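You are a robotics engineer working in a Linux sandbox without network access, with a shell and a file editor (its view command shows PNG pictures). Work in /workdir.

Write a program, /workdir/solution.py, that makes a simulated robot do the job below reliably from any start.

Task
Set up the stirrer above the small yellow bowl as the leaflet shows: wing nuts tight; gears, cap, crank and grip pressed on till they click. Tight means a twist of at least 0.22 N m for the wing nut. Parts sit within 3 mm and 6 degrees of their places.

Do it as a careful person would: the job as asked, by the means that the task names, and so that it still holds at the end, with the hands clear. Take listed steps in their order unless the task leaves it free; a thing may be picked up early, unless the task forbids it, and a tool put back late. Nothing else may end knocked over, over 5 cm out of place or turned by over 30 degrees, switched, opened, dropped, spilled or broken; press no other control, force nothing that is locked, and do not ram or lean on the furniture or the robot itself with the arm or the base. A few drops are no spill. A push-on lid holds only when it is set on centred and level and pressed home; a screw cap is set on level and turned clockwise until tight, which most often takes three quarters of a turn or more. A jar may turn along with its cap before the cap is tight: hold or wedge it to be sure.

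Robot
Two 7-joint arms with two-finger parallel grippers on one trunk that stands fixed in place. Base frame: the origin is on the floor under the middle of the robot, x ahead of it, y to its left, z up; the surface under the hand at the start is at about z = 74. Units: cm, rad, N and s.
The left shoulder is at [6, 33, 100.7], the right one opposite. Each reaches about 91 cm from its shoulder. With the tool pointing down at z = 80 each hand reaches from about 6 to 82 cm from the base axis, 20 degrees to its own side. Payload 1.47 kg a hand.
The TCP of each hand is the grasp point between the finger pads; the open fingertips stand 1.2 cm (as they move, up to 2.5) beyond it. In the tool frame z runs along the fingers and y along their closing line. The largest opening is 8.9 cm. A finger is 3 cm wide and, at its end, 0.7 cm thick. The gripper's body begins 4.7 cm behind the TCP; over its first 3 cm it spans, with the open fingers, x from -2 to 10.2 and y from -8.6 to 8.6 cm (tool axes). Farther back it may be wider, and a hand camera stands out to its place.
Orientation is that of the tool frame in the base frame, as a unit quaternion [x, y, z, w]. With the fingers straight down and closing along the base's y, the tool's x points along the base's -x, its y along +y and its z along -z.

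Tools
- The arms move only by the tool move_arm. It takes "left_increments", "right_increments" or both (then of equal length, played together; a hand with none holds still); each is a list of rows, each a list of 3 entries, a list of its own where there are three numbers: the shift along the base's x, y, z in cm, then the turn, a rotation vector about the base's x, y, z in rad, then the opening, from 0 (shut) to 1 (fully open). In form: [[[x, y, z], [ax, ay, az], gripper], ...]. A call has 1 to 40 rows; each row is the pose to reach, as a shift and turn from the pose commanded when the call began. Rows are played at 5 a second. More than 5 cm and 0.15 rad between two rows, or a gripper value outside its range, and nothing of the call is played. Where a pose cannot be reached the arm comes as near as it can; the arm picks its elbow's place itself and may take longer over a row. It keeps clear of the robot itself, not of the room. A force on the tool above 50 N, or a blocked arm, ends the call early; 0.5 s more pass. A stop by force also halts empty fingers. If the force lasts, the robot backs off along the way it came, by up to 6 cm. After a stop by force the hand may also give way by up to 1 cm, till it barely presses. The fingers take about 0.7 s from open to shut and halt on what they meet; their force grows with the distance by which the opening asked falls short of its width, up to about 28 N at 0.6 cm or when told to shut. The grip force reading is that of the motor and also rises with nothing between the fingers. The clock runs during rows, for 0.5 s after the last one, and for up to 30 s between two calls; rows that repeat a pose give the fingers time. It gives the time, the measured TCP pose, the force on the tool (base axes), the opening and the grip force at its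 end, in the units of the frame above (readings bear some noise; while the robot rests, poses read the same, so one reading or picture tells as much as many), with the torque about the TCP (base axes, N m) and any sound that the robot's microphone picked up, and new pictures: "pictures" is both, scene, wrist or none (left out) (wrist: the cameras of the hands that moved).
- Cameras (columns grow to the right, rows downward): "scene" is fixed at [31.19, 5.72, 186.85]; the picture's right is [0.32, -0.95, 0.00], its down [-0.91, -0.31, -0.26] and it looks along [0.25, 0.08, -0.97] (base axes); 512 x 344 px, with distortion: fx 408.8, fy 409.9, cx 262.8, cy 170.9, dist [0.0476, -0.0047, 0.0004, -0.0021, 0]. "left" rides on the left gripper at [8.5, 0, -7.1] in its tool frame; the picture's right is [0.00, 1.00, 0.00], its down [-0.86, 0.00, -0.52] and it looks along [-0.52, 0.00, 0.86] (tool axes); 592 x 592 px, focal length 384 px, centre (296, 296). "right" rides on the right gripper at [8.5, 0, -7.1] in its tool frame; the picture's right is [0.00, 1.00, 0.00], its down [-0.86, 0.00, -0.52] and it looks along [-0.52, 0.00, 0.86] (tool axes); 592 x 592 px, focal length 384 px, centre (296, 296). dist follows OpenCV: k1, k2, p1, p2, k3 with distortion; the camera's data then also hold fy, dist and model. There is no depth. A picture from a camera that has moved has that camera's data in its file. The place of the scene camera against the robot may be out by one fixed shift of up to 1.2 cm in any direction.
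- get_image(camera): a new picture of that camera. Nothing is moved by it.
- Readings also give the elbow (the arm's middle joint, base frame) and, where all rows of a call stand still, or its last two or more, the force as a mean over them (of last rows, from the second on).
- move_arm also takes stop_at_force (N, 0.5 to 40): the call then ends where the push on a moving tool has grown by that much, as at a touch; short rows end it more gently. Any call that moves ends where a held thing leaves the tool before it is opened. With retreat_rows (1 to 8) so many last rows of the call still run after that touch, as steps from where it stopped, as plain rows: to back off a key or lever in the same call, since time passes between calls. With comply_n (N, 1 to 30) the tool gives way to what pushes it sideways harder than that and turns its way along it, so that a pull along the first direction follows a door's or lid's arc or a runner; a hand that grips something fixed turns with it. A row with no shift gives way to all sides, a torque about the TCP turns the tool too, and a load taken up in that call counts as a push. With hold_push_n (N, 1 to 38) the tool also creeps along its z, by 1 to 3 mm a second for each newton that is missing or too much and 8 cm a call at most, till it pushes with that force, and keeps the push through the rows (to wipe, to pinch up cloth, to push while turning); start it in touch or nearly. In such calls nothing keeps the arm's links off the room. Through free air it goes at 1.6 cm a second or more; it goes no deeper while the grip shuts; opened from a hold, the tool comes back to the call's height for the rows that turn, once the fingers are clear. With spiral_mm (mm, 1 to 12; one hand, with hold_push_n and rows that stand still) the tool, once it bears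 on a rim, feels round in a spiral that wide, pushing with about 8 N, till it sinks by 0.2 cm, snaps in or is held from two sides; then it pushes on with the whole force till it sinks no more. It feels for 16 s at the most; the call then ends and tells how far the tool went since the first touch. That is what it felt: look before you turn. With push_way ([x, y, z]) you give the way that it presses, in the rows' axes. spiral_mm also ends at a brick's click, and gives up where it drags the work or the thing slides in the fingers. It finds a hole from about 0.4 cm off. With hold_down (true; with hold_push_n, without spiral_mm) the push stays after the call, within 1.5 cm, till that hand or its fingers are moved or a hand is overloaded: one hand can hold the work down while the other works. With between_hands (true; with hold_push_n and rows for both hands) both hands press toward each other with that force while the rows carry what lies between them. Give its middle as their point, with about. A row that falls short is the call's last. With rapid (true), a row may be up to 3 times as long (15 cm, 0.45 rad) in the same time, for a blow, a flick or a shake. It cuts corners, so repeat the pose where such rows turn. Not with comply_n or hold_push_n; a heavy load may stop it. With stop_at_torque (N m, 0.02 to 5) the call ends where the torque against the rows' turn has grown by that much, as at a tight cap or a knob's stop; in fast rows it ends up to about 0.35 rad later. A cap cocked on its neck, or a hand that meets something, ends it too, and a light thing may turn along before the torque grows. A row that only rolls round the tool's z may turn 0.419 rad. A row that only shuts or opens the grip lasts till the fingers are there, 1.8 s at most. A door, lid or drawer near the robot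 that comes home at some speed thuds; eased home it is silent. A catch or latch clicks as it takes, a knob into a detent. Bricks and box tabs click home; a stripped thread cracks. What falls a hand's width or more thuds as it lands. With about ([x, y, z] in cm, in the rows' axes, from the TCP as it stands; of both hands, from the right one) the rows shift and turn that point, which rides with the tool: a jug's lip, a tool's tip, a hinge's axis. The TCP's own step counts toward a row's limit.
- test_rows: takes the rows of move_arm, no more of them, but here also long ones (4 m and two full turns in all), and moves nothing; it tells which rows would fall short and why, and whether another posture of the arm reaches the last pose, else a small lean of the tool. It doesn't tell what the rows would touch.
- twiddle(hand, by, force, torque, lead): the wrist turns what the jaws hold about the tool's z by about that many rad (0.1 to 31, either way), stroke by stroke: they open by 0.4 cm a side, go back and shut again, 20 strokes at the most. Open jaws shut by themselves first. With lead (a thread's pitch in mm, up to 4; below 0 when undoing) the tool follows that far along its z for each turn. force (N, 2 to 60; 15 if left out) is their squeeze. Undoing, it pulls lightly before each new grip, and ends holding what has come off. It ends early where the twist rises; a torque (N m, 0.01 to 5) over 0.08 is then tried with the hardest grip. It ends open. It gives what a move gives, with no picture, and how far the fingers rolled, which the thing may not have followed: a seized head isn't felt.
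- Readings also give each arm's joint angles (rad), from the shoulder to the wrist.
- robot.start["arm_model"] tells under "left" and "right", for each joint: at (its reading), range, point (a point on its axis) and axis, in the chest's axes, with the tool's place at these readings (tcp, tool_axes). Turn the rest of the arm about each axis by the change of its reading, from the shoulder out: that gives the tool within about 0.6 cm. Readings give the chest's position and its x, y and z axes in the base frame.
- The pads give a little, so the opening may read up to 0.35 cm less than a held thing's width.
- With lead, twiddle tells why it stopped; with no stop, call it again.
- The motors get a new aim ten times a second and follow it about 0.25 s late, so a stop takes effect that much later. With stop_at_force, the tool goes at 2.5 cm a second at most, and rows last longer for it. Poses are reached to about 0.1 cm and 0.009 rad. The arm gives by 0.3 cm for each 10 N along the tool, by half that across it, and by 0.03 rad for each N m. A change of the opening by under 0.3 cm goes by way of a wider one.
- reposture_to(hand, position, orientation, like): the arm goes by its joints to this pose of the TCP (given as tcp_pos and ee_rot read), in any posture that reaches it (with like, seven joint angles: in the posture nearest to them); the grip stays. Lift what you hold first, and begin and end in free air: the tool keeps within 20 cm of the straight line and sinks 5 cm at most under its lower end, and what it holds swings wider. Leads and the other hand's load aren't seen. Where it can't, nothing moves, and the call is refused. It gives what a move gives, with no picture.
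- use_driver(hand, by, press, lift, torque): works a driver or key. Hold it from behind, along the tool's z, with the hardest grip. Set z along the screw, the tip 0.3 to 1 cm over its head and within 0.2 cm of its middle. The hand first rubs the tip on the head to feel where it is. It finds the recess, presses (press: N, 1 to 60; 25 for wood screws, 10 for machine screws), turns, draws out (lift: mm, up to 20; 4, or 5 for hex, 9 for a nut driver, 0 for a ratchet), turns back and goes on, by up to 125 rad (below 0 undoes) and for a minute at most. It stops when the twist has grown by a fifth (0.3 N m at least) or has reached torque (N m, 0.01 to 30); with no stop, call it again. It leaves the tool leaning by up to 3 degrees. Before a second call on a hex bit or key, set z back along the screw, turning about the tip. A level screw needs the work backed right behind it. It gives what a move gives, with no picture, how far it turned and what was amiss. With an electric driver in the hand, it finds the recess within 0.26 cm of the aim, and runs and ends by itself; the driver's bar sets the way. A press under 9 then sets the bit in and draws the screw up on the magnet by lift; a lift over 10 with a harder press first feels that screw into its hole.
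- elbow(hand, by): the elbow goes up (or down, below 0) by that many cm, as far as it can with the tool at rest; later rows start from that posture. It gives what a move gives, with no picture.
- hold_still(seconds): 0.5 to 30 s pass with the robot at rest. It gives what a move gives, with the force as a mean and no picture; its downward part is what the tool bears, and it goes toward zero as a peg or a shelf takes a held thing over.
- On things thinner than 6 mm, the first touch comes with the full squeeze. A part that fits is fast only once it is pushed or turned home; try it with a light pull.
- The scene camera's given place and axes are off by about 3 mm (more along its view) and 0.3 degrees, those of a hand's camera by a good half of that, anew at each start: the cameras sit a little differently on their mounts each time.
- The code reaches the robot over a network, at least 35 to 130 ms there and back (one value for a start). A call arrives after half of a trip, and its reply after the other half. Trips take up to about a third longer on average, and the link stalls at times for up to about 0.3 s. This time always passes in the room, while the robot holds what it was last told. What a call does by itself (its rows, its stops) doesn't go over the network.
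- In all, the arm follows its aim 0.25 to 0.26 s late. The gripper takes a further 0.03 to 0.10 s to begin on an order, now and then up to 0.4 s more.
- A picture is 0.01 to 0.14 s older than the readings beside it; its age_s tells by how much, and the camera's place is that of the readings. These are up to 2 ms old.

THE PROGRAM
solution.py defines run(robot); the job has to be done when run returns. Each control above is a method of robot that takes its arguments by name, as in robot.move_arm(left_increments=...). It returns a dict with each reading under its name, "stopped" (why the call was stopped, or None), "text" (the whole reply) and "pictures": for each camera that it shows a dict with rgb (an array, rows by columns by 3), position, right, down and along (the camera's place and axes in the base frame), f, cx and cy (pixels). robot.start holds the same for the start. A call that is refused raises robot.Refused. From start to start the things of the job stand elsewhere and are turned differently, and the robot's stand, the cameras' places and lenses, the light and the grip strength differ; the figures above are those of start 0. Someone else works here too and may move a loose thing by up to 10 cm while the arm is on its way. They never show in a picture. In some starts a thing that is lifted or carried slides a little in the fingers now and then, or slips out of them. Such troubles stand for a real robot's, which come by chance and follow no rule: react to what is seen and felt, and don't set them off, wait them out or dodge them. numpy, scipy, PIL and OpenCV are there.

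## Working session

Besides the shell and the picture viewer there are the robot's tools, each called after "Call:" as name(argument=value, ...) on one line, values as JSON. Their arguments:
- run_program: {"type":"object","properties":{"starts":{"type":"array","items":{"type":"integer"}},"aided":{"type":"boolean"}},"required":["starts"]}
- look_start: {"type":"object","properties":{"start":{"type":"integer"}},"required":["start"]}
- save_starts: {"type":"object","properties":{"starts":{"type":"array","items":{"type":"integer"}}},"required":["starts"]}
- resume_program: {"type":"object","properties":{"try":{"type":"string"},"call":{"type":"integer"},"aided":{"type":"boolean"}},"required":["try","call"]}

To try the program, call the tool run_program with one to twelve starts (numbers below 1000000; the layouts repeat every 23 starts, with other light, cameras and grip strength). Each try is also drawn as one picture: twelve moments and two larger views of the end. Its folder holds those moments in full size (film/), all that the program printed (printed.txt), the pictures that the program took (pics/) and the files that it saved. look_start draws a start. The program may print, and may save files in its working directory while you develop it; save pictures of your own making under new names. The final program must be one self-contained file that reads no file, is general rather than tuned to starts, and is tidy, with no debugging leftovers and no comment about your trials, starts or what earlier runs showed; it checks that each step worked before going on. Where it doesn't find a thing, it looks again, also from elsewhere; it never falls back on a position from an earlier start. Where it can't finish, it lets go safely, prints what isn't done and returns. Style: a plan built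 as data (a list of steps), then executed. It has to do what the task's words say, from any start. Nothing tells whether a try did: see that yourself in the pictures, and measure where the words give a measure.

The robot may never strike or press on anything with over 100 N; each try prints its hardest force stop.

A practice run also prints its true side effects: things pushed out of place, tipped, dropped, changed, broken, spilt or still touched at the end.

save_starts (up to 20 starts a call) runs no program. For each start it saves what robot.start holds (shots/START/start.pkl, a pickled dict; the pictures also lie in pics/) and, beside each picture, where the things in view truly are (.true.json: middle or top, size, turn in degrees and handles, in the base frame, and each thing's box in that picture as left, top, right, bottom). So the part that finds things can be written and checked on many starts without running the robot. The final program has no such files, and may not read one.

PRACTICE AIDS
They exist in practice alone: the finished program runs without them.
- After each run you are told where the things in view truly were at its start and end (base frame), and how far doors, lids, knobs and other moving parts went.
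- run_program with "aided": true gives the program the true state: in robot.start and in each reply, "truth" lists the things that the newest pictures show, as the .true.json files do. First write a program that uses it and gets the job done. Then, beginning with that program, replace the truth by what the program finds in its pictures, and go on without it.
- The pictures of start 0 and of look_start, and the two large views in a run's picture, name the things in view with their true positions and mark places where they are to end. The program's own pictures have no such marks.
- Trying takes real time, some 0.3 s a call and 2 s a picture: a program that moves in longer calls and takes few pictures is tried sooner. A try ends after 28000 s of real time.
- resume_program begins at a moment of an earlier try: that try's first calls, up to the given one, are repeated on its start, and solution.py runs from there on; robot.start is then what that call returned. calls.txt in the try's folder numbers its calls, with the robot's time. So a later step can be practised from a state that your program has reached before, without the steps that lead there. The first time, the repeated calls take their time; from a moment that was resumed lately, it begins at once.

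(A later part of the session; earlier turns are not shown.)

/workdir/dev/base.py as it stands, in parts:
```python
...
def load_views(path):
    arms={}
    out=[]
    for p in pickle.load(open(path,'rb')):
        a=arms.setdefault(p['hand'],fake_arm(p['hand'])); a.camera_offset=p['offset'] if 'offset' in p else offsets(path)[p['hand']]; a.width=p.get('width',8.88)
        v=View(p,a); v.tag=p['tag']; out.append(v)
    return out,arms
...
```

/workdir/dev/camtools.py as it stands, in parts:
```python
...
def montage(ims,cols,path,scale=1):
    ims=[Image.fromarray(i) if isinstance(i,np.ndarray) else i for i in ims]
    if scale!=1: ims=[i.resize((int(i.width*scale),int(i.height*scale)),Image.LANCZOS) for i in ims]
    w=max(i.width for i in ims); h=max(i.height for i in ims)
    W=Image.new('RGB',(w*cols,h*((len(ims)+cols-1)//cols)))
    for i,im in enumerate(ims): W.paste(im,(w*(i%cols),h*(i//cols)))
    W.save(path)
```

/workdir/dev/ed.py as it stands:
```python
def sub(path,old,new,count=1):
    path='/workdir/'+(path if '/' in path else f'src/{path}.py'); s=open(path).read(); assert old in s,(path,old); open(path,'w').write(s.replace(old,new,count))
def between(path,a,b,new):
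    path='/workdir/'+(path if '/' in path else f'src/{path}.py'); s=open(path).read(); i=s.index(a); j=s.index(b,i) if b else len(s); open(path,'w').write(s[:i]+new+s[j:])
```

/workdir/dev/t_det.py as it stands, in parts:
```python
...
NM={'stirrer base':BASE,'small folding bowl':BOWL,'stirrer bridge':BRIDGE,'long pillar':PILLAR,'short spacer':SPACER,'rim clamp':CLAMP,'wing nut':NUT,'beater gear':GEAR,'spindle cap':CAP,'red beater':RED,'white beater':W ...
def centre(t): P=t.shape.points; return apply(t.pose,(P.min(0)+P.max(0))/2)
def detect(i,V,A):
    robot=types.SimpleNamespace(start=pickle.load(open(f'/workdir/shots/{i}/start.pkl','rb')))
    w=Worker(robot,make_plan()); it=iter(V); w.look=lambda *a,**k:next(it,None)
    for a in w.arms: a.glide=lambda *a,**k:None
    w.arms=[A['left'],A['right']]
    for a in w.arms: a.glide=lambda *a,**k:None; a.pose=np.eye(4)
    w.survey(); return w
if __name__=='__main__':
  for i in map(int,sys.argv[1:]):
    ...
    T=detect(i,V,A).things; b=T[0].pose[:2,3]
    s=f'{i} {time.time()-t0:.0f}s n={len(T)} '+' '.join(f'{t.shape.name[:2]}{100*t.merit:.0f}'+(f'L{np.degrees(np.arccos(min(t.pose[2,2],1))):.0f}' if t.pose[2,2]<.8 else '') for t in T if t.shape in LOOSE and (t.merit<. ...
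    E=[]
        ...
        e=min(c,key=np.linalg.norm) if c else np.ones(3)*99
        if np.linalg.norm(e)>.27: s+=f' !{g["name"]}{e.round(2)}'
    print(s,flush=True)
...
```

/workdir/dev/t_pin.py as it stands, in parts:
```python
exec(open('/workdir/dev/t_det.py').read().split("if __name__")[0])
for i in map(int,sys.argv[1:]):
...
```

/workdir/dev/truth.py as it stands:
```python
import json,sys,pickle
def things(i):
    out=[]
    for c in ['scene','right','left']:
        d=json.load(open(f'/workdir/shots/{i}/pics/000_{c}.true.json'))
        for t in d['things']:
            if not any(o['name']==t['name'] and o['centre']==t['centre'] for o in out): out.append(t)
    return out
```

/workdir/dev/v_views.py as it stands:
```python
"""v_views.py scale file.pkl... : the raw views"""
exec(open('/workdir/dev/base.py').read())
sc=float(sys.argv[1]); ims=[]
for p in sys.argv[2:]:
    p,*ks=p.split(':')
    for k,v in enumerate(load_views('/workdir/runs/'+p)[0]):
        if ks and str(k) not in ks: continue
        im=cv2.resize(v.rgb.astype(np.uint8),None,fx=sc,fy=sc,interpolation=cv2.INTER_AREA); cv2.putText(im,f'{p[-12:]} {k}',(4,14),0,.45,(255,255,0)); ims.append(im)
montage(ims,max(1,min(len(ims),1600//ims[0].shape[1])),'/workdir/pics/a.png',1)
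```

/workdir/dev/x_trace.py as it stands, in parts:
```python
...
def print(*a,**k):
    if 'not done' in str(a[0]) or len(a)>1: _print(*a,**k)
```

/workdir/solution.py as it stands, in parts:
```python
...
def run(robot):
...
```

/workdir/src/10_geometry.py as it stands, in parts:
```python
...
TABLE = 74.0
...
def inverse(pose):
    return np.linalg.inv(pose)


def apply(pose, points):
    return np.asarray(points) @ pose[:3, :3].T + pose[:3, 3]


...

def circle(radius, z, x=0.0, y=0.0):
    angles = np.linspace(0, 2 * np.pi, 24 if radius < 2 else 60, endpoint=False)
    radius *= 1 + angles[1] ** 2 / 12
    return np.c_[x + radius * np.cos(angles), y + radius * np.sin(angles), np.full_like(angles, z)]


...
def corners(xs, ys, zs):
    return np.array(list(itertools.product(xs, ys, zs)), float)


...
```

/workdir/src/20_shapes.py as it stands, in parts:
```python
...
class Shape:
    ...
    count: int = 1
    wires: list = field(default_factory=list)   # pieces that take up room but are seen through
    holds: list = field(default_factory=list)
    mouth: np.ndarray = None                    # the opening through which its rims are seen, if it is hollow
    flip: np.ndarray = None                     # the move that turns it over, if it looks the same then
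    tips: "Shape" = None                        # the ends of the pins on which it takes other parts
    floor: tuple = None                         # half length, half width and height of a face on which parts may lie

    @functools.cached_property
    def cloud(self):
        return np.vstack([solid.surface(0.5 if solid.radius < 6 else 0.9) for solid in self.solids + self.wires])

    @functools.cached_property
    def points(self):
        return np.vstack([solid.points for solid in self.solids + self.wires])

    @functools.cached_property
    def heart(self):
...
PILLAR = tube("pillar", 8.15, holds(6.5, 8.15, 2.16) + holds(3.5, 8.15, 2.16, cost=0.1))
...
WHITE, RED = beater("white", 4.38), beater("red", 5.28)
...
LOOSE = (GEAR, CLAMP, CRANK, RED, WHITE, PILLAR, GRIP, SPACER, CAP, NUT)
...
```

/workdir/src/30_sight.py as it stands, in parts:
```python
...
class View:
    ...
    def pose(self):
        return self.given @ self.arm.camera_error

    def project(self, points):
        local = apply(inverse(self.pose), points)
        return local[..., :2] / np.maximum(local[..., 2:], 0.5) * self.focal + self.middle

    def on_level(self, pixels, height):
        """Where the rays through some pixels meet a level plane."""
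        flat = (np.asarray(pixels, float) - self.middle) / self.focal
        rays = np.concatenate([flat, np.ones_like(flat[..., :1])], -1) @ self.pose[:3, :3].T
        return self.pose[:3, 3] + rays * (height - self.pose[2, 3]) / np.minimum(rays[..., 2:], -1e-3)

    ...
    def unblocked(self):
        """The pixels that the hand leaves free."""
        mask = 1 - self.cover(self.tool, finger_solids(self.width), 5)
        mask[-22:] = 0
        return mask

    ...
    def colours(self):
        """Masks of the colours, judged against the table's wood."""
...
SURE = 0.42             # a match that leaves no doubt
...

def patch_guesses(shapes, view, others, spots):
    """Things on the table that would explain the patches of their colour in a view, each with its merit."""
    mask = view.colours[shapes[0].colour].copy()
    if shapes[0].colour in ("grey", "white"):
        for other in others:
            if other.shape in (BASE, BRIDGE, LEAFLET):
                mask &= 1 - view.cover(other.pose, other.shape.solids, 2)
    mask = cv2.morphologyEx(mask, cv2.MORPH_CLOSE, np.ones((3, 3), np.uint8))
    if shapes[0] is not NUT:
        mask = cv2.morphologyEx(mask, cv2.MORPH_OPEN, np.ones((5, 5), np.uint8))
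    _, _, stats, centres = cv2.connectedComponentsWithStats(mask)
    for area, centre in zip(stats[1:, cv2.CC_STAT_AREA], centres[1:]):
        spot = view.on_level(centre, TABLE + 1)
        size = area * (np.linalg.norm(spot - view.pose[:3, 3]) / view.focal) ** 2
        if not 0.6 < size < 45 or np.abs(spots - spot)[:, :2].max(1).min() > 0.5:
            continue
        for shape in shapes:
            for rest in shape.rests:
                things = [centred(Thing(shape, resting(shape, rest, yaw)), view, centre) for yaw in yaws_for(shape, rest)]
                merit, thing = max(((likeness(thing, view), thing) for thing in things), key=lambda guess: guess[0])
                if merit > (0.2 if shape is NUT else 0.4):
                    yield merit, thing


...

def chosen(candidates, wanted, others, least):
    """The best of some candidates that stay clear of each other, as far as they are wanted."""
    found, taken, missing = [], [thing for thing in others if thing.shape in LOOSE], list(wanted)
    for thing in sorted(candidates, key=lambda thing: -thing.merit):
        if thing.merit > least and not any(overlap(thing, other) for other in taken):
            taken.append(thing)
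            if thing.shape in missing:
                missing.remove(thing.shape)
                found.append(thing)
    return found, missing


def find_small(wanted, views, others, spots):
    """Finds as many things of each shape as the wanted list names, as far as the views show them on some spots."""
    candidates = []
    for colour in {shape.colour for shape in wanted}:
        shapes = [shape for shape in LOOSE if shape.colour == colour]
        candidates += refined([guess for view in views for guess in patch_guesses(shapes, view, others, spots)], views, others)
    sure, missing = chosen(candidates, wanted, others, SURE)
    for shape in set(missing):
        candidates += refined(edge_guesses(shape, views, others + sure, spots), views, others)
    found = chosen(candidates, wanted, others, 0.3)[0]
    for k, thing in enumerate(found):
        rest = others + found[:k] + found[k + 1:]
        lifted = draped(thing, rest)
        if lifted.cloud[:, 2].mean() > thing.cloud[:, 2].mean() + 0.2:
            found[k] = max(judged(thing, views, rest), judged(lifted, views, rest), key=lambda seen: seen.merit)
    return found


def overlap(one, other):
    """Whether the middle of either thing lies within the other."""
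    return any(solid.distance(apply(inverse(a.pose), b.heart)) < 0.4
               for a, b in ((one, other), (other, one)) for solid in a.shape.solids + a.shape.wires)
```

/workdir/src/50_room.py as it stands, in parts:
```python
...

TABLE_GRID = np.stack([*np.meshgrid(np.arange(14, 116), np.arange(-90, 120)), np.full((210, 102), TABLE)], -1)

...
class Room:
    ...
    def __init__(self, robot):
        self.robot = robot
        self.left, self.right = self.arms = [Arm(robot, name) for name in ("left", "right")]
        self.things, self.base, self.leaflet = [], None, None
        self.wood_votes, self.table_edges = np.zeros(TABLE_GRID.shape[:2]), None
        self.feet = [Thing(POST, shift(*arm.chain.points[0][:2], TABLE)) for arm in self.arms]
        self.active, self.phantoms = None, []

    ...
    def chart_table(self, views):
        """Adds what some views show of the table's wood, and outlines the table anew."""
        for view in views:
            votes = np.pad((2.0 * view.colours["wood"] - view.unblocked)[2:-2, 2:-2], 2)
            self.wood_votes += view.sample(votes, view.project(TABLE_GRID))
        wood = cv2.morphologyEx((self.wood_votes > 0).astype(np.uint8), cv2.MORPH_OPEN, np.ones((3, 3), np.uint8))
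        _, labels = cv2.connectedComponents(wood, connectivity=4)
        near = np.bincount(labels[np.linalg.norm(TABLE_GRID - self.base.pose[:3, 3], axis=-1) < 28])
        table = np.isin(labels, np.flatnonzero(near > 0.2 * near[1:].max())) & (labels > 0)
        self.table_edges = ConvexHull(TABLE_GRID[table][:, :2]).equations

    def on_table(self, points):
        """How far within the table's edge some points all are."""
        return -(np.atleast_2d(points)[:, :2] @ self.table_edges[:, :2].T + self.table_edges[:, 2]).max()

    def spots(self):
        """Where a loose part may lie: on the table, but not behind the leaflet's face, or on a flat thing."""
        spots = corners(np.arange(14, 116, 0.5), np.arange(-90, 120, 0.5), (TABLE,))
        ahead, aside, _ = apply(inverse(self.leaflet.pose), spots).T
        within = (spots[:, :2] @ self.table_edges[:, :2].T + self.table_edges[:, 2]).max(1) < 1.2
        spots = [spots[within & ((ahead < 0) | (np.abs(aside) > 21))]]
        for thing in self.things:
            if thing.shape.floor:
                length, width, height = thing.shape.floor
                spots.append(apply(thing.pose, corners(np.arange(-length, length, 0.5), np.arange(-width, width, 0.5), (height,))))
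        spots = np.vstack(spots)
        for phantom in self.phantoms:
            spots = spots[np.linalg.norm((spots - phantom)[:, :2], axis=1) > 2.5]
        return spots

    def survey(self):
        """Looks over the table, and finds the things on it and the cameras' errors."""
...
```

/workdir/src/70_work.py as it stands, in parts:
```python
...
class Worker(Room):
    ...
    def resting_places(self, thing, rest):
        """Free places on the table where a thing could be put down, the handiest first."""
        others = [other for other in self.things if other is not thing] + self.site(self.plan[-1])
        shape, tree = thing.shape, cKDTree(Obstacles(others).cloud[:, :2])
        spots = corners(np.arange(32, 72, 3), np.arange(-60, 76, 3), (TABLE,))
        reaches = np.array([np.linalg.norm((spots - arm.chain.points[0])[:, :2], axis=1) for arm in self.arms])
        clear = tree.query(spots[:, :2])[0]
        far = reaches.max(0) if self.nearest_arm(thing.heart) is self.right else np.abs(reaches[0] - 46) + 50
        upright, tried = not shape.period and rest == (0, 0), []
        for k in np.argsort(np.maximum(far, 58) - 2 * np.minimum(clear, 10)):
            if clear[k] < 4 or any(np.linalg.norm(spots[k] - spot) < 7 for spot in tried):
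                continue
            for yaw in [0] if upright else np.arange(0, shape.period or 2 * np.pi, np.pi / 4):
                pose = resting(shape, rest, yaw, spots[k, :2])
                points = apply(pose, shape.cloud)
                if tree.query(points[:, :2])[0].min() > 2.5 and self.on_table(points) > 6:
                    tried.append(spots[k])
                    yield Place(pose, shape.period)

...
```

View /workdir/pics/a.png

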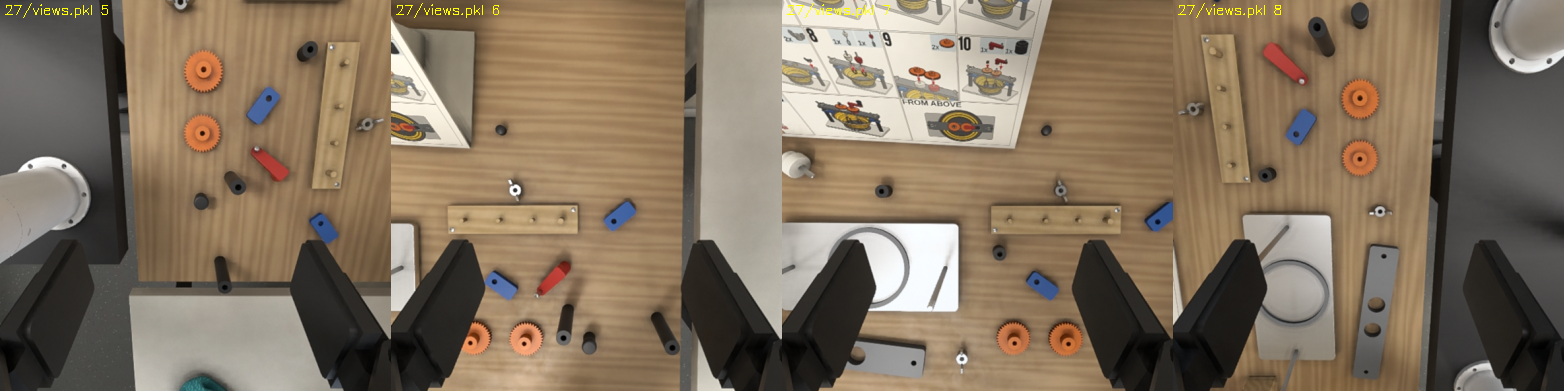

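```bash
cd /workdir; cp -r src src_old6; grep -H -A8 -E 'route.* bridge ' runs/01[5-9]*/log.txt runs/02*/log.txt | grep -E 'route.* bridge|held bridge' | sed -E 's/runs.//; s/.log.txt.//; s/ +/ /g; s/direct=//' | cut -c1-120; ls runs/018_start22 | head -20 | tr '\n' ' '
```

```text
018_start16 314 route 0.5 bridge left True hold 2 cost 0.41 steep 0.20 open 7.2 at [34.2 26.6 74.0]
018_start16 333 held bridge d[0.03 -0.04 0.04][-0.1 -0.0 -0.0] edge 0.77 #31
018_start18 200 route 0.2 bridge left True hold 0 cost 0.11 steep 0.00 open 7.2 at [42.1 25.6 74.0]
018_start18 215 held bridge d[-0.00 -0.02 0.01][-0.4 0.0 0.1] edge 0.64 #19
018_start19 185 route 0.2 bridge left True hold 0 cost 0.08 steep 0.00 open 7.2 at [31.9 20.8 74.0]
018_start19 201 held bridge d[0.00 -0.05 0.02][-0.3 0.0 0.0] edge 0.76 #19
018_start22 194 route 0.2 bridge left True hold 0 cost 0.07 steep 0.00 open 7.2 at [46.1 9.0 74.0]
018_start22 207 held bridge d[0.02 -0.02 -0.28][-0.1 -0.0 0.0] edge 0.69 #19
018_start4 318 route 0.2 bridge left True hold 0 cost 0.08 steep 0.00 open 7.2 at [28.9 15.9 74.0]
018_start4 332 held bridge d[-0.06 -0.01 0.05][-0.0 0.1 -0.0] edge 0.71 #25
018_start7 192 route 0.2 bridge left True hold 0 cost 0.09 steep 0.00 open 7.2 at [33.2 14.3 74.0]
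018_start7 210 held bridge d[0.00 -0.06 0.06][-0.2 0.0 -0.1] edge 0.76 #19
018_start8 310 route 0.6 bridge left True hold 4 cost 0.49 steep 0.00 open 7.2 at [28.3 18.8 74.0]
018_start8 325 held bridge d[0.02 -0.01 0.00][0.1 0.1 -0.1] edge 0.81 #31
019_start10 223 route 0.2 bridge left True hold 0 cost 0.08 steep 0.00 open 7.2 at [36.3 17.9 74.0]
019_start10 242 held bridge d[-0.04 -0.01 0.01][-0.0 0.0 -0.0] edge 0.68 #19
019_start11 212 route 0.2 bridge left True hold 0 cost 0.08 steep 0.00 open 7.2 at [34.6 16.5 74.0]
019_start11 229 route 0.2 bridge left True hold 0 cost 0.12 steep 0.00 open 7.2 at [34.7 16.5 74.0]
019_start11 251 route 0.2 bridge right True hold 0 cost 0.09 steep 0.00 open 7.2 at [34.5 16.4 74.0]
019_start11 272 held bridge d[0.04 -0.01 0.02][-0.0 0.0 0.0] edge 0.70 #23
019_start13 173 route 0.2 bridge left True hold 0 cost 0.11 steep 0.00 open 7.2 at [36.7 31.4 74.0]
019_start13 186 held bridge d[-0.00 0.03 -0.04][-0.0 0.0 0.1] edge 0.76 #19
019_start14 300 route 0.2 bridge left True hold 0 cost 0.11 steep 0.00 open 7.2 at [33.5 26.5 74.0]
019_start14 315 held bridge d[-0.05 -0.03 -0.04][0.0 0.0 -0.0] edge 0.58 #21
019_start15 206 route 0.2 bridge left True hold 0 cost 0.06 steep 0.00 open 7.2 at [38.5 13.1 74.0]
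019_start15 219 held bridge d[-0.02 -0.04 -0.03][-0.1 0.0 0.1] edge 0.75 #19
019_start15 257 route 0.2 bridge left True hold 0 cost 0.12 steep 0.08 open 7.2 at [54.3 18.9 86.9]
019_start15 270 held bridge d[0.01 -0.02 0.01][0.0 0.0 0.0] edge 0.74 #25
019_start16 327 route 0.5 bridge left True hold 2 cost 0.42 steep 0.00 open 6.6 at [34.2 26.6 74.0]
019_start16 348 held bridge d[0.04 0.00 0.03][-0.0 0.0 -0.1] edge 0.70 #32
019_start19 203 route 0.2 bridge left True hold 0 cost 0.08 steep 0.00 open 7.2 at [32.0 20.8 74.0]
019_start19 219 held bridge d[0.01 -0.03 -0.01][-0.0 -0.0 -0.0] edge 0.75 #19
019_start4 181 route 0.2 bridge left True hold 0 cost 0.08 steep 0.00 open 7.2 at [28.9 15.9 74.0]
019_start4 195 held bridge d[-0.02 0.00 -0.02][-0.0 0.0 -0.0] edge 0.70 #19
019_start7 195 route 0.2 bridge left True hold 0 cost 0.09 steep 0.00 open 7.2 at [33.2 14.3 74.0]
019_start7 213 held bridge d[0.03 -0.01 0.01][-0.1 0.0 -0.1] edge 0.74 #19
019_start7 281 route 0.2 bridge right True hold 0 cost 0.09 steep 0.00 open 7.2 at [35.0 6.0 74.0]
019_start7 299 held bridge d[-0.03 -0.04 0.01][0.0 0.0 -0.1] edge 0.68 #24
019_start8 290 route 0.6 bridge left True hold 4 cost 0.49 steep 0.00 open 7.2 at [28.3 18.8 74.0]
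019_start8 306 held bridge d[0.01 -0.01 0.00][-0.0 0.0 0.0] edge 0.80 #31
021_start30 310 route 0.4 bridge right True hold 1 cost 0.30 steep 0.00 open 7.2 at [33.1 14.2 74.0]
021_start30 324 held bridge d[-0.02 0.04 0.01][0.0 0.0 0.2] edge 0.81 #31
021_start31 355 route 0.6 bridge left True hold 4 cost 0.49 steep 0.00 open 7.2 at [28.3 18.8 74.0]
021_start31 371 held bridge d[0.00 -0.05 0.03][-0.0 0.0 -0.1] edge 0.69 #32
021_start33 358 route 0.7 bridge left True hold 4 cost 0.60 steep 0.20 open 7.2 at [36.3 17.9 74.0]
021_start33 512 route 0.2 bridge left True hold 0 cost 0.05 steep 0.00 open 7.2 at [41.0 54.0 74.0]
021_start33 518 route 0.3 bridge left True hold 0 cost 0.25 steep 0.00 open 7.2 at [41.0 56.3 74.0]
021_start33 529 route 0.5 bridge left True hold 0 cost 0.22 steep 0.40 open 7.2 at [41.0 56.3 74.0]
021_start33 537 route 0.4 bridge left True hold 2 cost 0.36 steep 0.00 open 7.2 at [40.9 56.3 74.0]
021_start33 554 held bridge d[-0.00 0.01 0.04][0.0 0.0 -0.1] edge 0.09 #43
021_start37 332 route 0.6 bridge left True hold 2 cost 0.52 steep 0.20 open 6.6 at [33.6 26.5 74.0]
021_start37 348 held bridge d[-0.04 0.03 -0.02][-0.1 0.0 0.0] edge 0.69 #31
021_start38 352 route 0.4 bridge left True hold 2 cost 0.33 steep 0.00 open 7.2 at [38.5 13.0 74.0]
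021_start38 368 held bridge d[-0.07 -0.02 0.00][-0.0 -0.0 0.1] edge 0.65 #34
021_start39 415 route 0.5 bridge left True hold 2 cost 0.41 steep 0.20 open 7.2 at [34.3 26.6 74.0]
021_start39 438 held bridge d[0.00 -0.01 0.04][0.0 0.0 -0.1] edge 0.78 #31
021_start42 342 route 0.5 bridge left True hold 1 cost 0.42 steep 0.20 open 7.2 at [32.0 20.7 74.0]
021_start42 362 held bridge d[0.05 -0.03 0.00][-0.0 -0.0 0.0] edge 0.70 #33
calls.txt cp00.pkl cp01.pkl cp02.pkl cp03.pkl cp04.pkl cp05.pkl film film.png log.txt offsets.pkl pics printed.txt search1.pkl search10.pkl search100.pkl search11.pkl search12.pkl search13.pkl search14.pkl 
```

```bash
cd /workdir; export OMP_NUM_THREADS=1 OPENBLAS_NUM_THREADS=1; cat > /tmp/e.py <<'E'
from ed import *
sub('30_sight','''    @functools.cached_property
    def glitter(self):''','''    def confine(self, borders):
        """Leaves out the pixels that lie beyond the borders of the table."""
        pixels = np.stack(np.meshgrid(*map(np.arange, self.unblocked.shape[::-1])), -1)
        within = inset(self.on_level(pixels, TABLE), borders) > 0
        self.colours = {name: mask & within for name, mask in self.colours.items()}
        self.unblocked = self.unblocked & within

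    @functools.cached_property
    def glitter(self):''')
sub('10_geometry','''def circle(''','''def inset(points, borders):
    """How far each point lies within some straight borders, seen from above."""
    return -(np.asarray(points)[..., :2] @ borders[:, :2].T + borders[:, 2]).max(-1)


def circle(''')
sub('50_room','''TABLE_GRID = np.stack([*np.meshgrid(np.arange(14, 116), np.arange(-90, 120)), np.full((210, 102), TABLE)], -1)''',
'''TABLE_GRID = corners(np.arange(14, 116, 0.5), np.arange(-90, 120, 0.5), (TABLE,)).reshape(204, 420, 3)''')
sub('50_room','np.ones((3, 3), np.uint8))\n        _, labels','np.ones((5, 5), np.uint8))\n        _, labels')
between('50_room','''        self.table_edges = ConvexHull''','''        for thing in self.things:
            if thing.shape.floor''','''        self.borders = ConvexHull(TABLE_GRID[table][:, :2]).equations
        for view in views:
            view.confine(self.borders)

    def spots(self):
        """Where a loose part may lie: on the table, but not behind the leaflet's face, or on a flat thing."""
        spots = TABLE_GRID.reshape(-1, 3)
        ahead, aside, _ = apply(inverse(self.leaflet.pose), spots).T
        spots = [spots[(inset(spots, self.borders) > -0.3) & ((ahead < 0) | (np.abs(aside) > 21))]]
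''')
sub('50_room','self.wood_votes, self.table_edges =','self.wood_votes, self.borders =')
sub('70_work','self.on_table(points) > 6','inset(points, self.borders).min() > 6')
E
PYTHONPATH=dev python /tmp/e.py; grep -n "table_edges\|on_table" src/*.py dev/*.py | head
cat > dev/t_det2.py <<'E'
"""t_det2.py run... : offline survey on the views of runs"""
exec(open('/workdir/dev/t_det.py').read().replace("if __name__=='__main__':","if 0:"))
for r in sys.argv[1:]:
    i=int(r.split('start')[1]); V,A=load_views(f'/workdir/runs/{r}/views.pkl'); V=[v for v in V if v.tag=='s']; t0=time.time()
    T=detect(i%23,V,A).things
    s=f'{r} {time.time()-t0:.0f}s n={len(T)} '+' '.join(f'{t.shape.name[:2]}{100*t.merit:.0f}'+(f'L{np.degrees(np.arccos(min(t.pose[2,2],1))):.0f}' if t.pose[2,2]<.8 else '') for t in T if t.shape in LOOSE and (t.merit<.55 or t.pose[2,2]<.8 and not(t.shape in(RED,WHITE) and abs(t.pose[2,2]-.08)<.01)))
    for g in truth(i%23):
        if g['name'] not in NM: continue
        c=[centre(t)-g['centre'] for t in T if t.shape is NM[g['name']]]
        e=min(c,key=np.linalg.norm) if c else np.ones(3)*99
        if np.linalg.norm(e)>.35: s+=f' !{g["name"]}{e.round(2)}'
    print(s,flush=True)
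    pickle.dump([(t.shape.name,t.pose) for t in T],open(f'/workdir/pics/det{i%23}.pkl','wb'))
E
(python dev/t_det2.py 021_start27 021_start38 021_start39 018_start22 > /tmp/o1 &  python dev/t_det.py 0 4 12 15 16 > /tmp/o2; wait); cat /tmp/o1 /tmp/o2
```

```text
dev/t_tab.py:6:    im=np.zeros(TABLE_GRID.shape,np.uint8); im[...,0]=200*(w.wood_votes>0); im[...,2]=120*((TABLE_GRID[...,:2]@w.table_edges[:,:2].T+w.table_edges[:,2]).max(-1)<=0); im[...,1]=60*(w.wood_votes!=0)
dev/t_tab.py:8:    b=w.base.pose[:3,3]; print(f,[round(max(d for d in np.arange(0,90,.5) if w.on_table(b+d*u)>0),1) for u in (-X,Y,-Y)],end='; ')
021_start27 21s n=21 wi54 wi51
021_start38 25s n=20  !long pillar[28.56 -9.82 -0.03]
021_start39 22s n=21 wi54 wi45
018_start22 22s n=21 wi45 wi44
0 20s n=21 wi48 gr48 wi47
4 22s n=21 wi52 wi51
12 83s n=21 wi53 wi33L90 !red beater[-0.2   0.08 -0.58] !wing nut[14.63 26.88 -0.  ]
15 26s n=21 wi55
16 21s n=21 wi51 wi50
```

```bash
cd /workdir; export OMP_NUM_THREADS=1 OPENBLAS_NUM_THREADS=1; cat dev/v_det.py; grep -E "survey|search" runs/021_start38/log.txt | head -4; python - <<'E'
import sys; sys.path.insert(0,'dev')
from truth import things
for i in 15,12: print([(t['name'],t['centre']) for t in things(i) if t['name'] in('long pillar','wing nut')])
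E
python dev/v_views.py 0.66 021_start38/views.pkl:5:6:7:8
cat runs/019_*/log.txt runs/02*/log.txt | grep -E ' held ' | sed -E 's/.* held (.*) d\[.*edge ([0-9.]+).*/\1:\2/' | sort | awk -F: '{a[$1]=a[$1]" "$2; n[$1]++} END{for(k in a) print k, n[k], substr(a[k],1,50)}'
```

```text
"""v_det.py layout:name ... : detected outlines in the survey views"""
exec(open('/workdir/dev/base.py').read())
ims=[]; H=int(os.environ.get('H',75)); N=int(os.environ.get('N',2))
for a in sys.argv[1:]:
    i,name=a.split(':'); V,A=survey(int(i)); V=[v for v in V if v.tag=='s']; T=[Thing(SH[n],p) for n,p in pickle.load(open(f'/workdir/pics/det{i}.pkl','rb'))]
    fit([],V,(),(16,12,8,5,3,2),arms=list(A.values())); P=[t.pose for t in T]; fit(T,V,T,(4,3,2),arms=list(A.values()))
    for t in [t for t in T if t.shape.name.startswith(name)]:
      for v in sorted(showing(t,V,T),key=lambda v:np.linalg.norm(v.pose[:3,3]-t.heart))[:N]:
        c=v.project(apply(t.pose,t.shape.points.mean(0))).astype(int).clip(H,591-H); sc=380/(2*H)
        im=cv2.resize(v.rgb[c[1]-H:c[1]+H,c[0]-H:c[0]+H].astype(np.uint8),(380,380),interpolation=cv2.INTER_CUBIC)
        for u,w in (v.project(outline(t,v,T)[0])-c+H+.5)*sc-.5: cv2.circle(im,(int(round(u)),int(round(w))),1,(0,255,0),-1)
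        cv2.putText(im,f'{a} e{edge_match([t],[v],T):.2f} c{colour_match(t,v):.2f}',(4,14),0,.5,(255,255,0)); ims.append(im)
montage(ims,min(4,len(ims)),'/workdir/pics/a.png',1)
   29 survey 21 ['[0.04 -0.14 0.21][-0.1 0.1 0.1]', '[-0.09 0.03 0.04][0.0 0.1 0.0]']
   82 search 20 
   86 search 20 
   95 search 20 
[('long pillar', [29.7, 2.6, 78.1]), ('long pillar', [58.2, -7.2, 78.1]), ('wing nut', [68.9, 1.0, 75.1]), ('wing nut', [76.3, -9.6, 75.1])]
[('long pillar', [77.0, -26.4, 78.1]), ('long pillar', [47.7, -3.2, 78.1]), ('wing nut', [34.4, -36.4, 75.1]), ('wing nut', [49.0, -9.5, 75.1])]
  442       ~ row 2  1   it sank and bears again, or is held from two sid
  242       ~ row 3  1   the held thing left the tool | 
spacer 36  0.02 0.63 0.66 0.70 0.71 0.71 0.72 0.72 0.73 0.74
rim clamp 18  0.72 0.73 0.73 0.74 0.74 0.75 0.76 0.76 0.76 0.77
red beater 20  0.03 0.07 0.39 0.45 0.45 0.48 0.50 0.51 0.51 0.51
  641       ~ row 2  1   it sank and bears again, or is held from two sid
  492       ~ row 2  1   it sank and bears again, or is held from two sid
  356       ~ row 2  1   it sank and bears again, or is held from two sid
  104 RAW stopped in row 10 (left hand) 1   the held thing left the tool; the commanded pose
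  104       ~ row 10  1   the held thing left the tool | heard
pillar 36  0.52 0.56 0.58 0.64 0.67 0.68 0.69 0.70 0.71 0.74
cap 14  0.32 0.65 0.66 0.67 0.69 0.70 0.72 0.72 0.74 0.74
  522       ~ row 2  1   it sank and bears again, or is held from two sid
  374       ~ row 2  1   it sank and bears again, or is held from two sid
  738       ~ row 7  1   the held thing left the tool | heard
  540       ~ row 2  1   it sank and bears again, or is held from two sid
  437       ~ row 2  1   it sank and bears again, or is held from two sid
  354       ~ row 8  1   the held thing left the tool | 
  603       ~ row 2  2   it sank and bears again, or is held from two sid
   75 RAW stopped in row 8 (left hand) 1   the held thing left the tool; the commanded pose
wing nut 20  0.47 0.59 0.59 0.60 0.60 0.60 0.61 0.62 0.63 0.65
white beater 18  0.27 0.32 0.42 0.43 0.44 0.45 0.45 0.45 0.46 0.50
  280       ~ row 11  1   the held thing left the tool | 
gear 28  0.33 0.36 0.37 0.38 0.38 0.39 0.40 0.44 0.46 0.46
  352       ~ row 2  1   it sank and bears again, or is held from two sid
  632       ~ row 25  1   the held thing left the tool | heard
crank 23  0.36 0.53 0.54 0.57 0.59 0.60 0.61 0.62 0.63 0.64
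bridge 25  0.07 0.09 0.09 0.10 0.13 0.58 0.65 0.68 0.68 0.69
  474       ~ row 2  1   it sank and bears again, or is held from two sid
  451       ~ row 2  1   it sank and bears again, or is held from two sid
  314       ~ row 2  1   it sank and bears again, or is held from two sid
   75       ~ row 8  1   the held thing left the tool | 
bowl 10  0.58 0.73 0.74 0.75 0.75 0.75 0.75 0.76 0.77 0.79
  531       ~ row 2  1   it sank and bears again, or is held from two sid
  408       ~ row 2  1   it sank and bears again, or is held from two sid
grip 14  0.59 0.66 0.66 0.67 0.68 0.68 0.68 0.70 0.72 0.73
  224       ~ row 3  1   the held thing left the tool | 
```

View /workdir/pics/a.png

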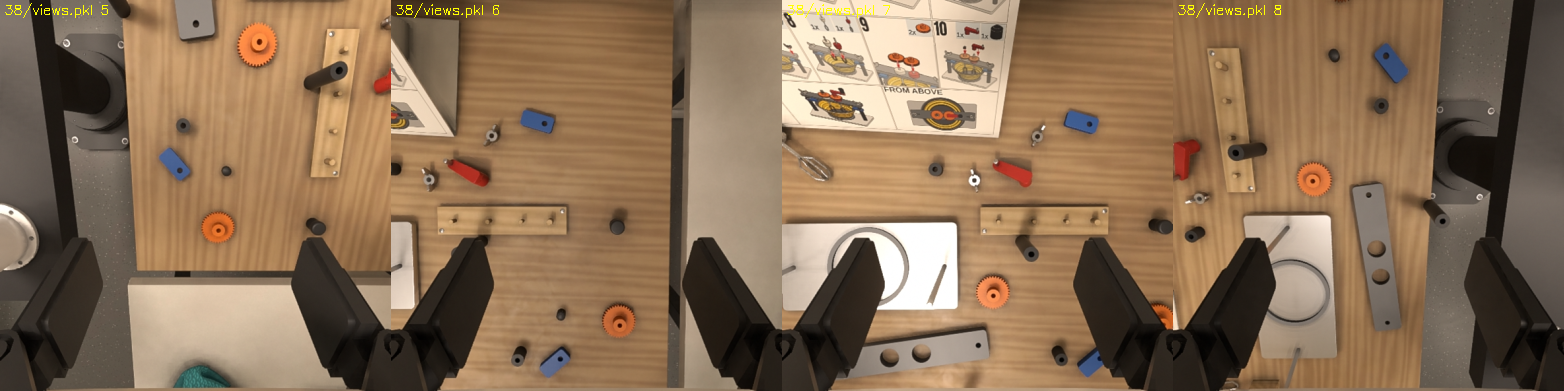

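```bash
cd /workdir; export OMP_NUM_THREADS=1 OPENBLAS_NUM_THREADS=1; cat > /tmp/e.py <<'E'
from ed import *
between('30_sight','''    def confine(''','''    @functools.cached_property
    def glitter(self):''','')
sub('50_room','''        for view in views:
            view.confine(self.borders)
''','')
sub('50_room','inset(spots, self.borders) > -0.3','inset(spots, self.borders) > 0.3')
sub('30_sight','''def chosen(candidates, wanted, others, least):
    """The best of some candidates that stay clear of each other, as far as they are wanted."""''','''def chosen(candidates, wanted, others, spots, least):
    """The best of some candidates that lie on the spots and stay clear of each other, as far as they are wanted."""''')
sub('30_sight','''        if thing.merit > least and not any(overlap(thing, other) for other in taken):''',
'''        if thing.merit > least and among(spots, thing.heart) and not any(overlap(thing, other) for other in taken):''')
sub('30_sight','chosen(candidates, wanted, others, SURE)','chosen(candidates, wanted, others, spots, SURE)')
sub('30_sight','chosen(candidates, wanted, others, 0.3)','chosen(candidates, wanted, others, spots, 0.3)')
sub('30_sight','np.abs(spots - spot)[:, :2].max(1).min() > 0.5','not among(spots, spot, 1.5)')
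sub('30_sight','''def patch_guesses(''','''def among(spots, point, margin=0.4):
    """Whether a point lies over one of some spots."""
    return np.abs(spots - point)[:, :2].max(1).min() < margin


def patch_guesses(''')
sub('dev/t_det2.py',"T=detect(i%23,V,A).things","w=detect(i%23,V,A); T=w.things")
sub('dev/t_det2.py',"    print(s,flush=True)","    print(s,'inset',round(min(inset(t.heart,w.borders) for t in T),1),flush=True)")
E
PYTHONPATH=dev python /tmp/e.py
(python dev/t_det2.py 021_start27 021_start38 021_start39 018_start22 021_start30 021_start31 > /tmp/o1 &  python dev/t_det.py 0 4 12 15 16 > /tmp/o2; wait); cat /tmp/o1 /tmp/o2; H=60 N=2 python dev/v_det.py 12:wing 12:red
```

```text
021_start27 26s n=21 wi54 wi51 inset 4.2
021_start38 26s n=21  inset 0.2
021_start39 23s n=21 wi54 wi47 inset 0.4
018_start22 24s n=21 wi45 wi44 inset 2.1
021_start30 28s n=21 wi48 wi48 inset 7.4
021_start31 25s n=21 wi50 wi47 inset 5.7
0 24s n=21 wi48 wi47 gr44
4 23s n=21 wi52 wi51
12 85s n=21 wi53 wi33L90 !red beater[-0.2   0.08 -0.58] !wing nut[14.63 26.88 -0.  ]
15 26s n=21 wi55
16 21s n=21 wi51 wi48
```

View /workdir/pics/a.png

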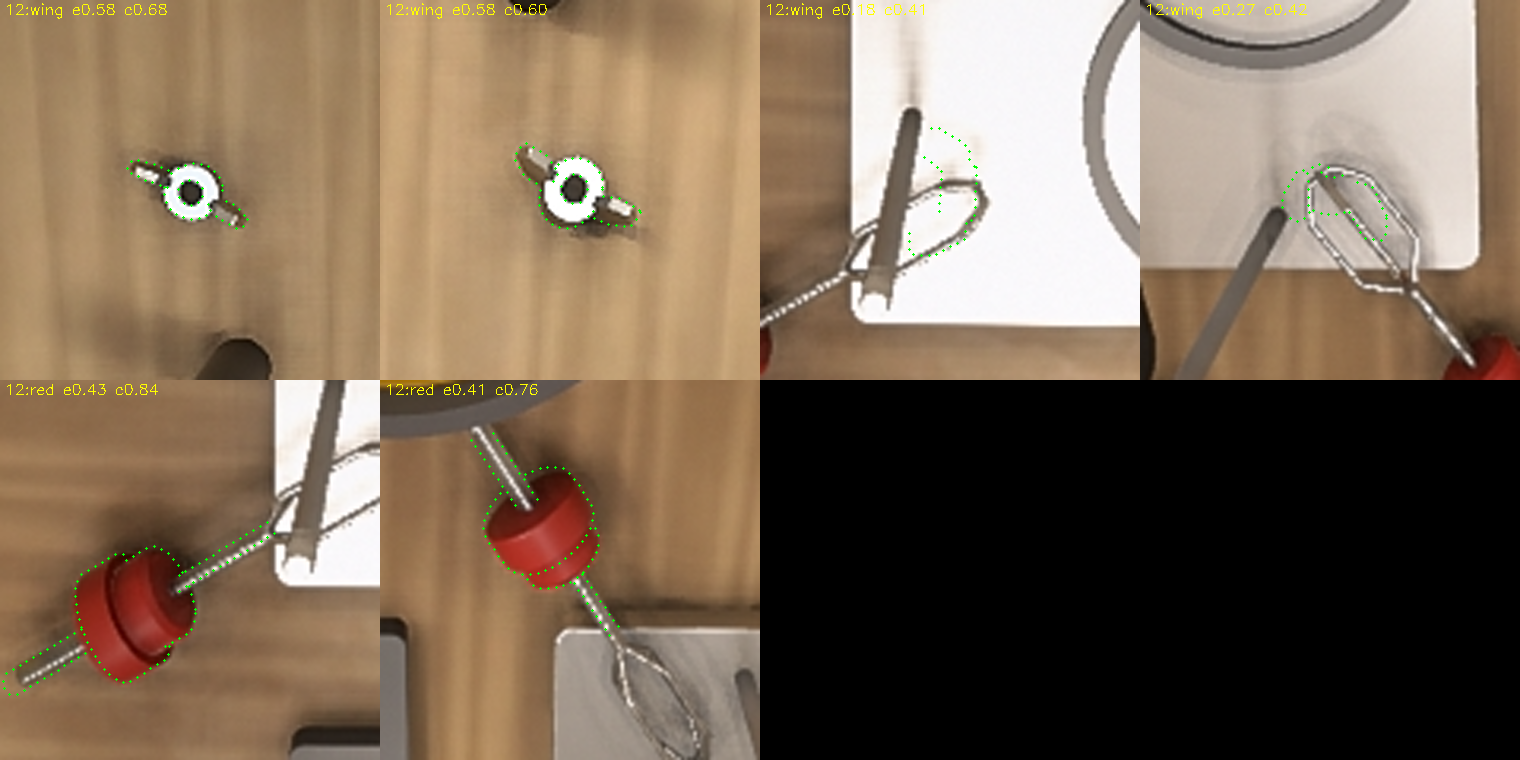

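```bash
cd /workdir; export OMP_NUM_THREADS=1 OPENBLAS_NUM_THREADS=1; sed -i 's/inset(spots, self.borders) > 0.3/inset(spots, self.borders) > -0.2/; ' src/50_room.py; sed -i 's/def among(spots, point, margin=0.4)/def among(spots, point, margin=0.3)/' src/30_sight.py
cat > /tmp/t.py <<'E'
exec(open('/workdir/dev/t_det.py').read().replace("if __name__=='__main__':","if 0:"))
V,A=load_views('/workdir/runs/021_start27/views.pkl')
_c=chosen
def chosen(c,wanted,others,spots,least):
    global C; C=c; return _c(c,wanted,others,spots,least)
w=detect(4,V,A)
for t in sorted(C,key=lambda t:-t.merit):
    if t.shape is PILLAR and t.merit>.3: print(t.heart,round(t.merit,2),round(inset(t.heart,w.borders),2),t.pose[2,2].round(1))
print([t.heart for t in w.things if t.shape is PILLAR])
E
python /tmp/t.py | uniq | head -20 &
cat > /tmp/t2.py <<'E'
exec(open('/workdir/dev/base.py').read())
V,A=survey(12); V=[v for v in V if v.tag=='s']; ims=[]
for v in V:
    c=v.project(np.array([34.4,-36.4,75]))
    if (c>0).all() and (c<592).all():
        im=v.rgb.astype(np.uint8).copy(); cv2.circle(im,tuple(c.astype(int)),25,(0,255,0)); ims.append(im)
montage(ims,len(ims),'/workdir/pics/a.png',1)
E
python /tmp/t2.py; wait
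```

```text
[ 36.027 -30.22   78.074] 0.72 16.33 1.0
[ 36.025 -30.23   78.074] 0.72 16.33 1.0
[ 36.026 -30.225  78.074] 0.72 16.33 1.0
[ 36.047 -30.237  78.075] 0.71 16.35 1.0
[ 34.673 -45.744  78.077] 0.69 4.19 1.0
[ 34.691 -45.781  78.078] 0.69 4.15 1.0
[ 34.695 -45.763  78.198] 0.62 4.17 1.0
[ 36.026 -30.236  78.043] 0.62 16.33 1.0
[ 34.689 -45.762  78.198] 0.62 4.17 1.0
[ 34.709 -45.765  78.197] 0.62 4.17 1.0
[48.977 70.395 75.086] 0.47 -0.58 -0.0
[48.972 70.396 75.086] 0.47 -0.58 -0.0
[59.729 70.575 75.087] 0.43 -0.65 0.0
[51.032 70.45  75.086] 0.42 -0.62 -0.0
[ 31.088 -33.944  78.075] 0.41 11.33 1.0
[ 41.109 -50.866  75.086] 0.34 -0.87 0.0
[ 41.113 -50.862  75.086] 0.33 -0.86 0.0
[ 36.766 -30.413  78.074] 0.31 17.07 1.0
[ 31.097 -33.915  78.156] 0.31 11.34 1.0
[ 32.754 -46.752  78.075] 0.31 3.12 1.0
```

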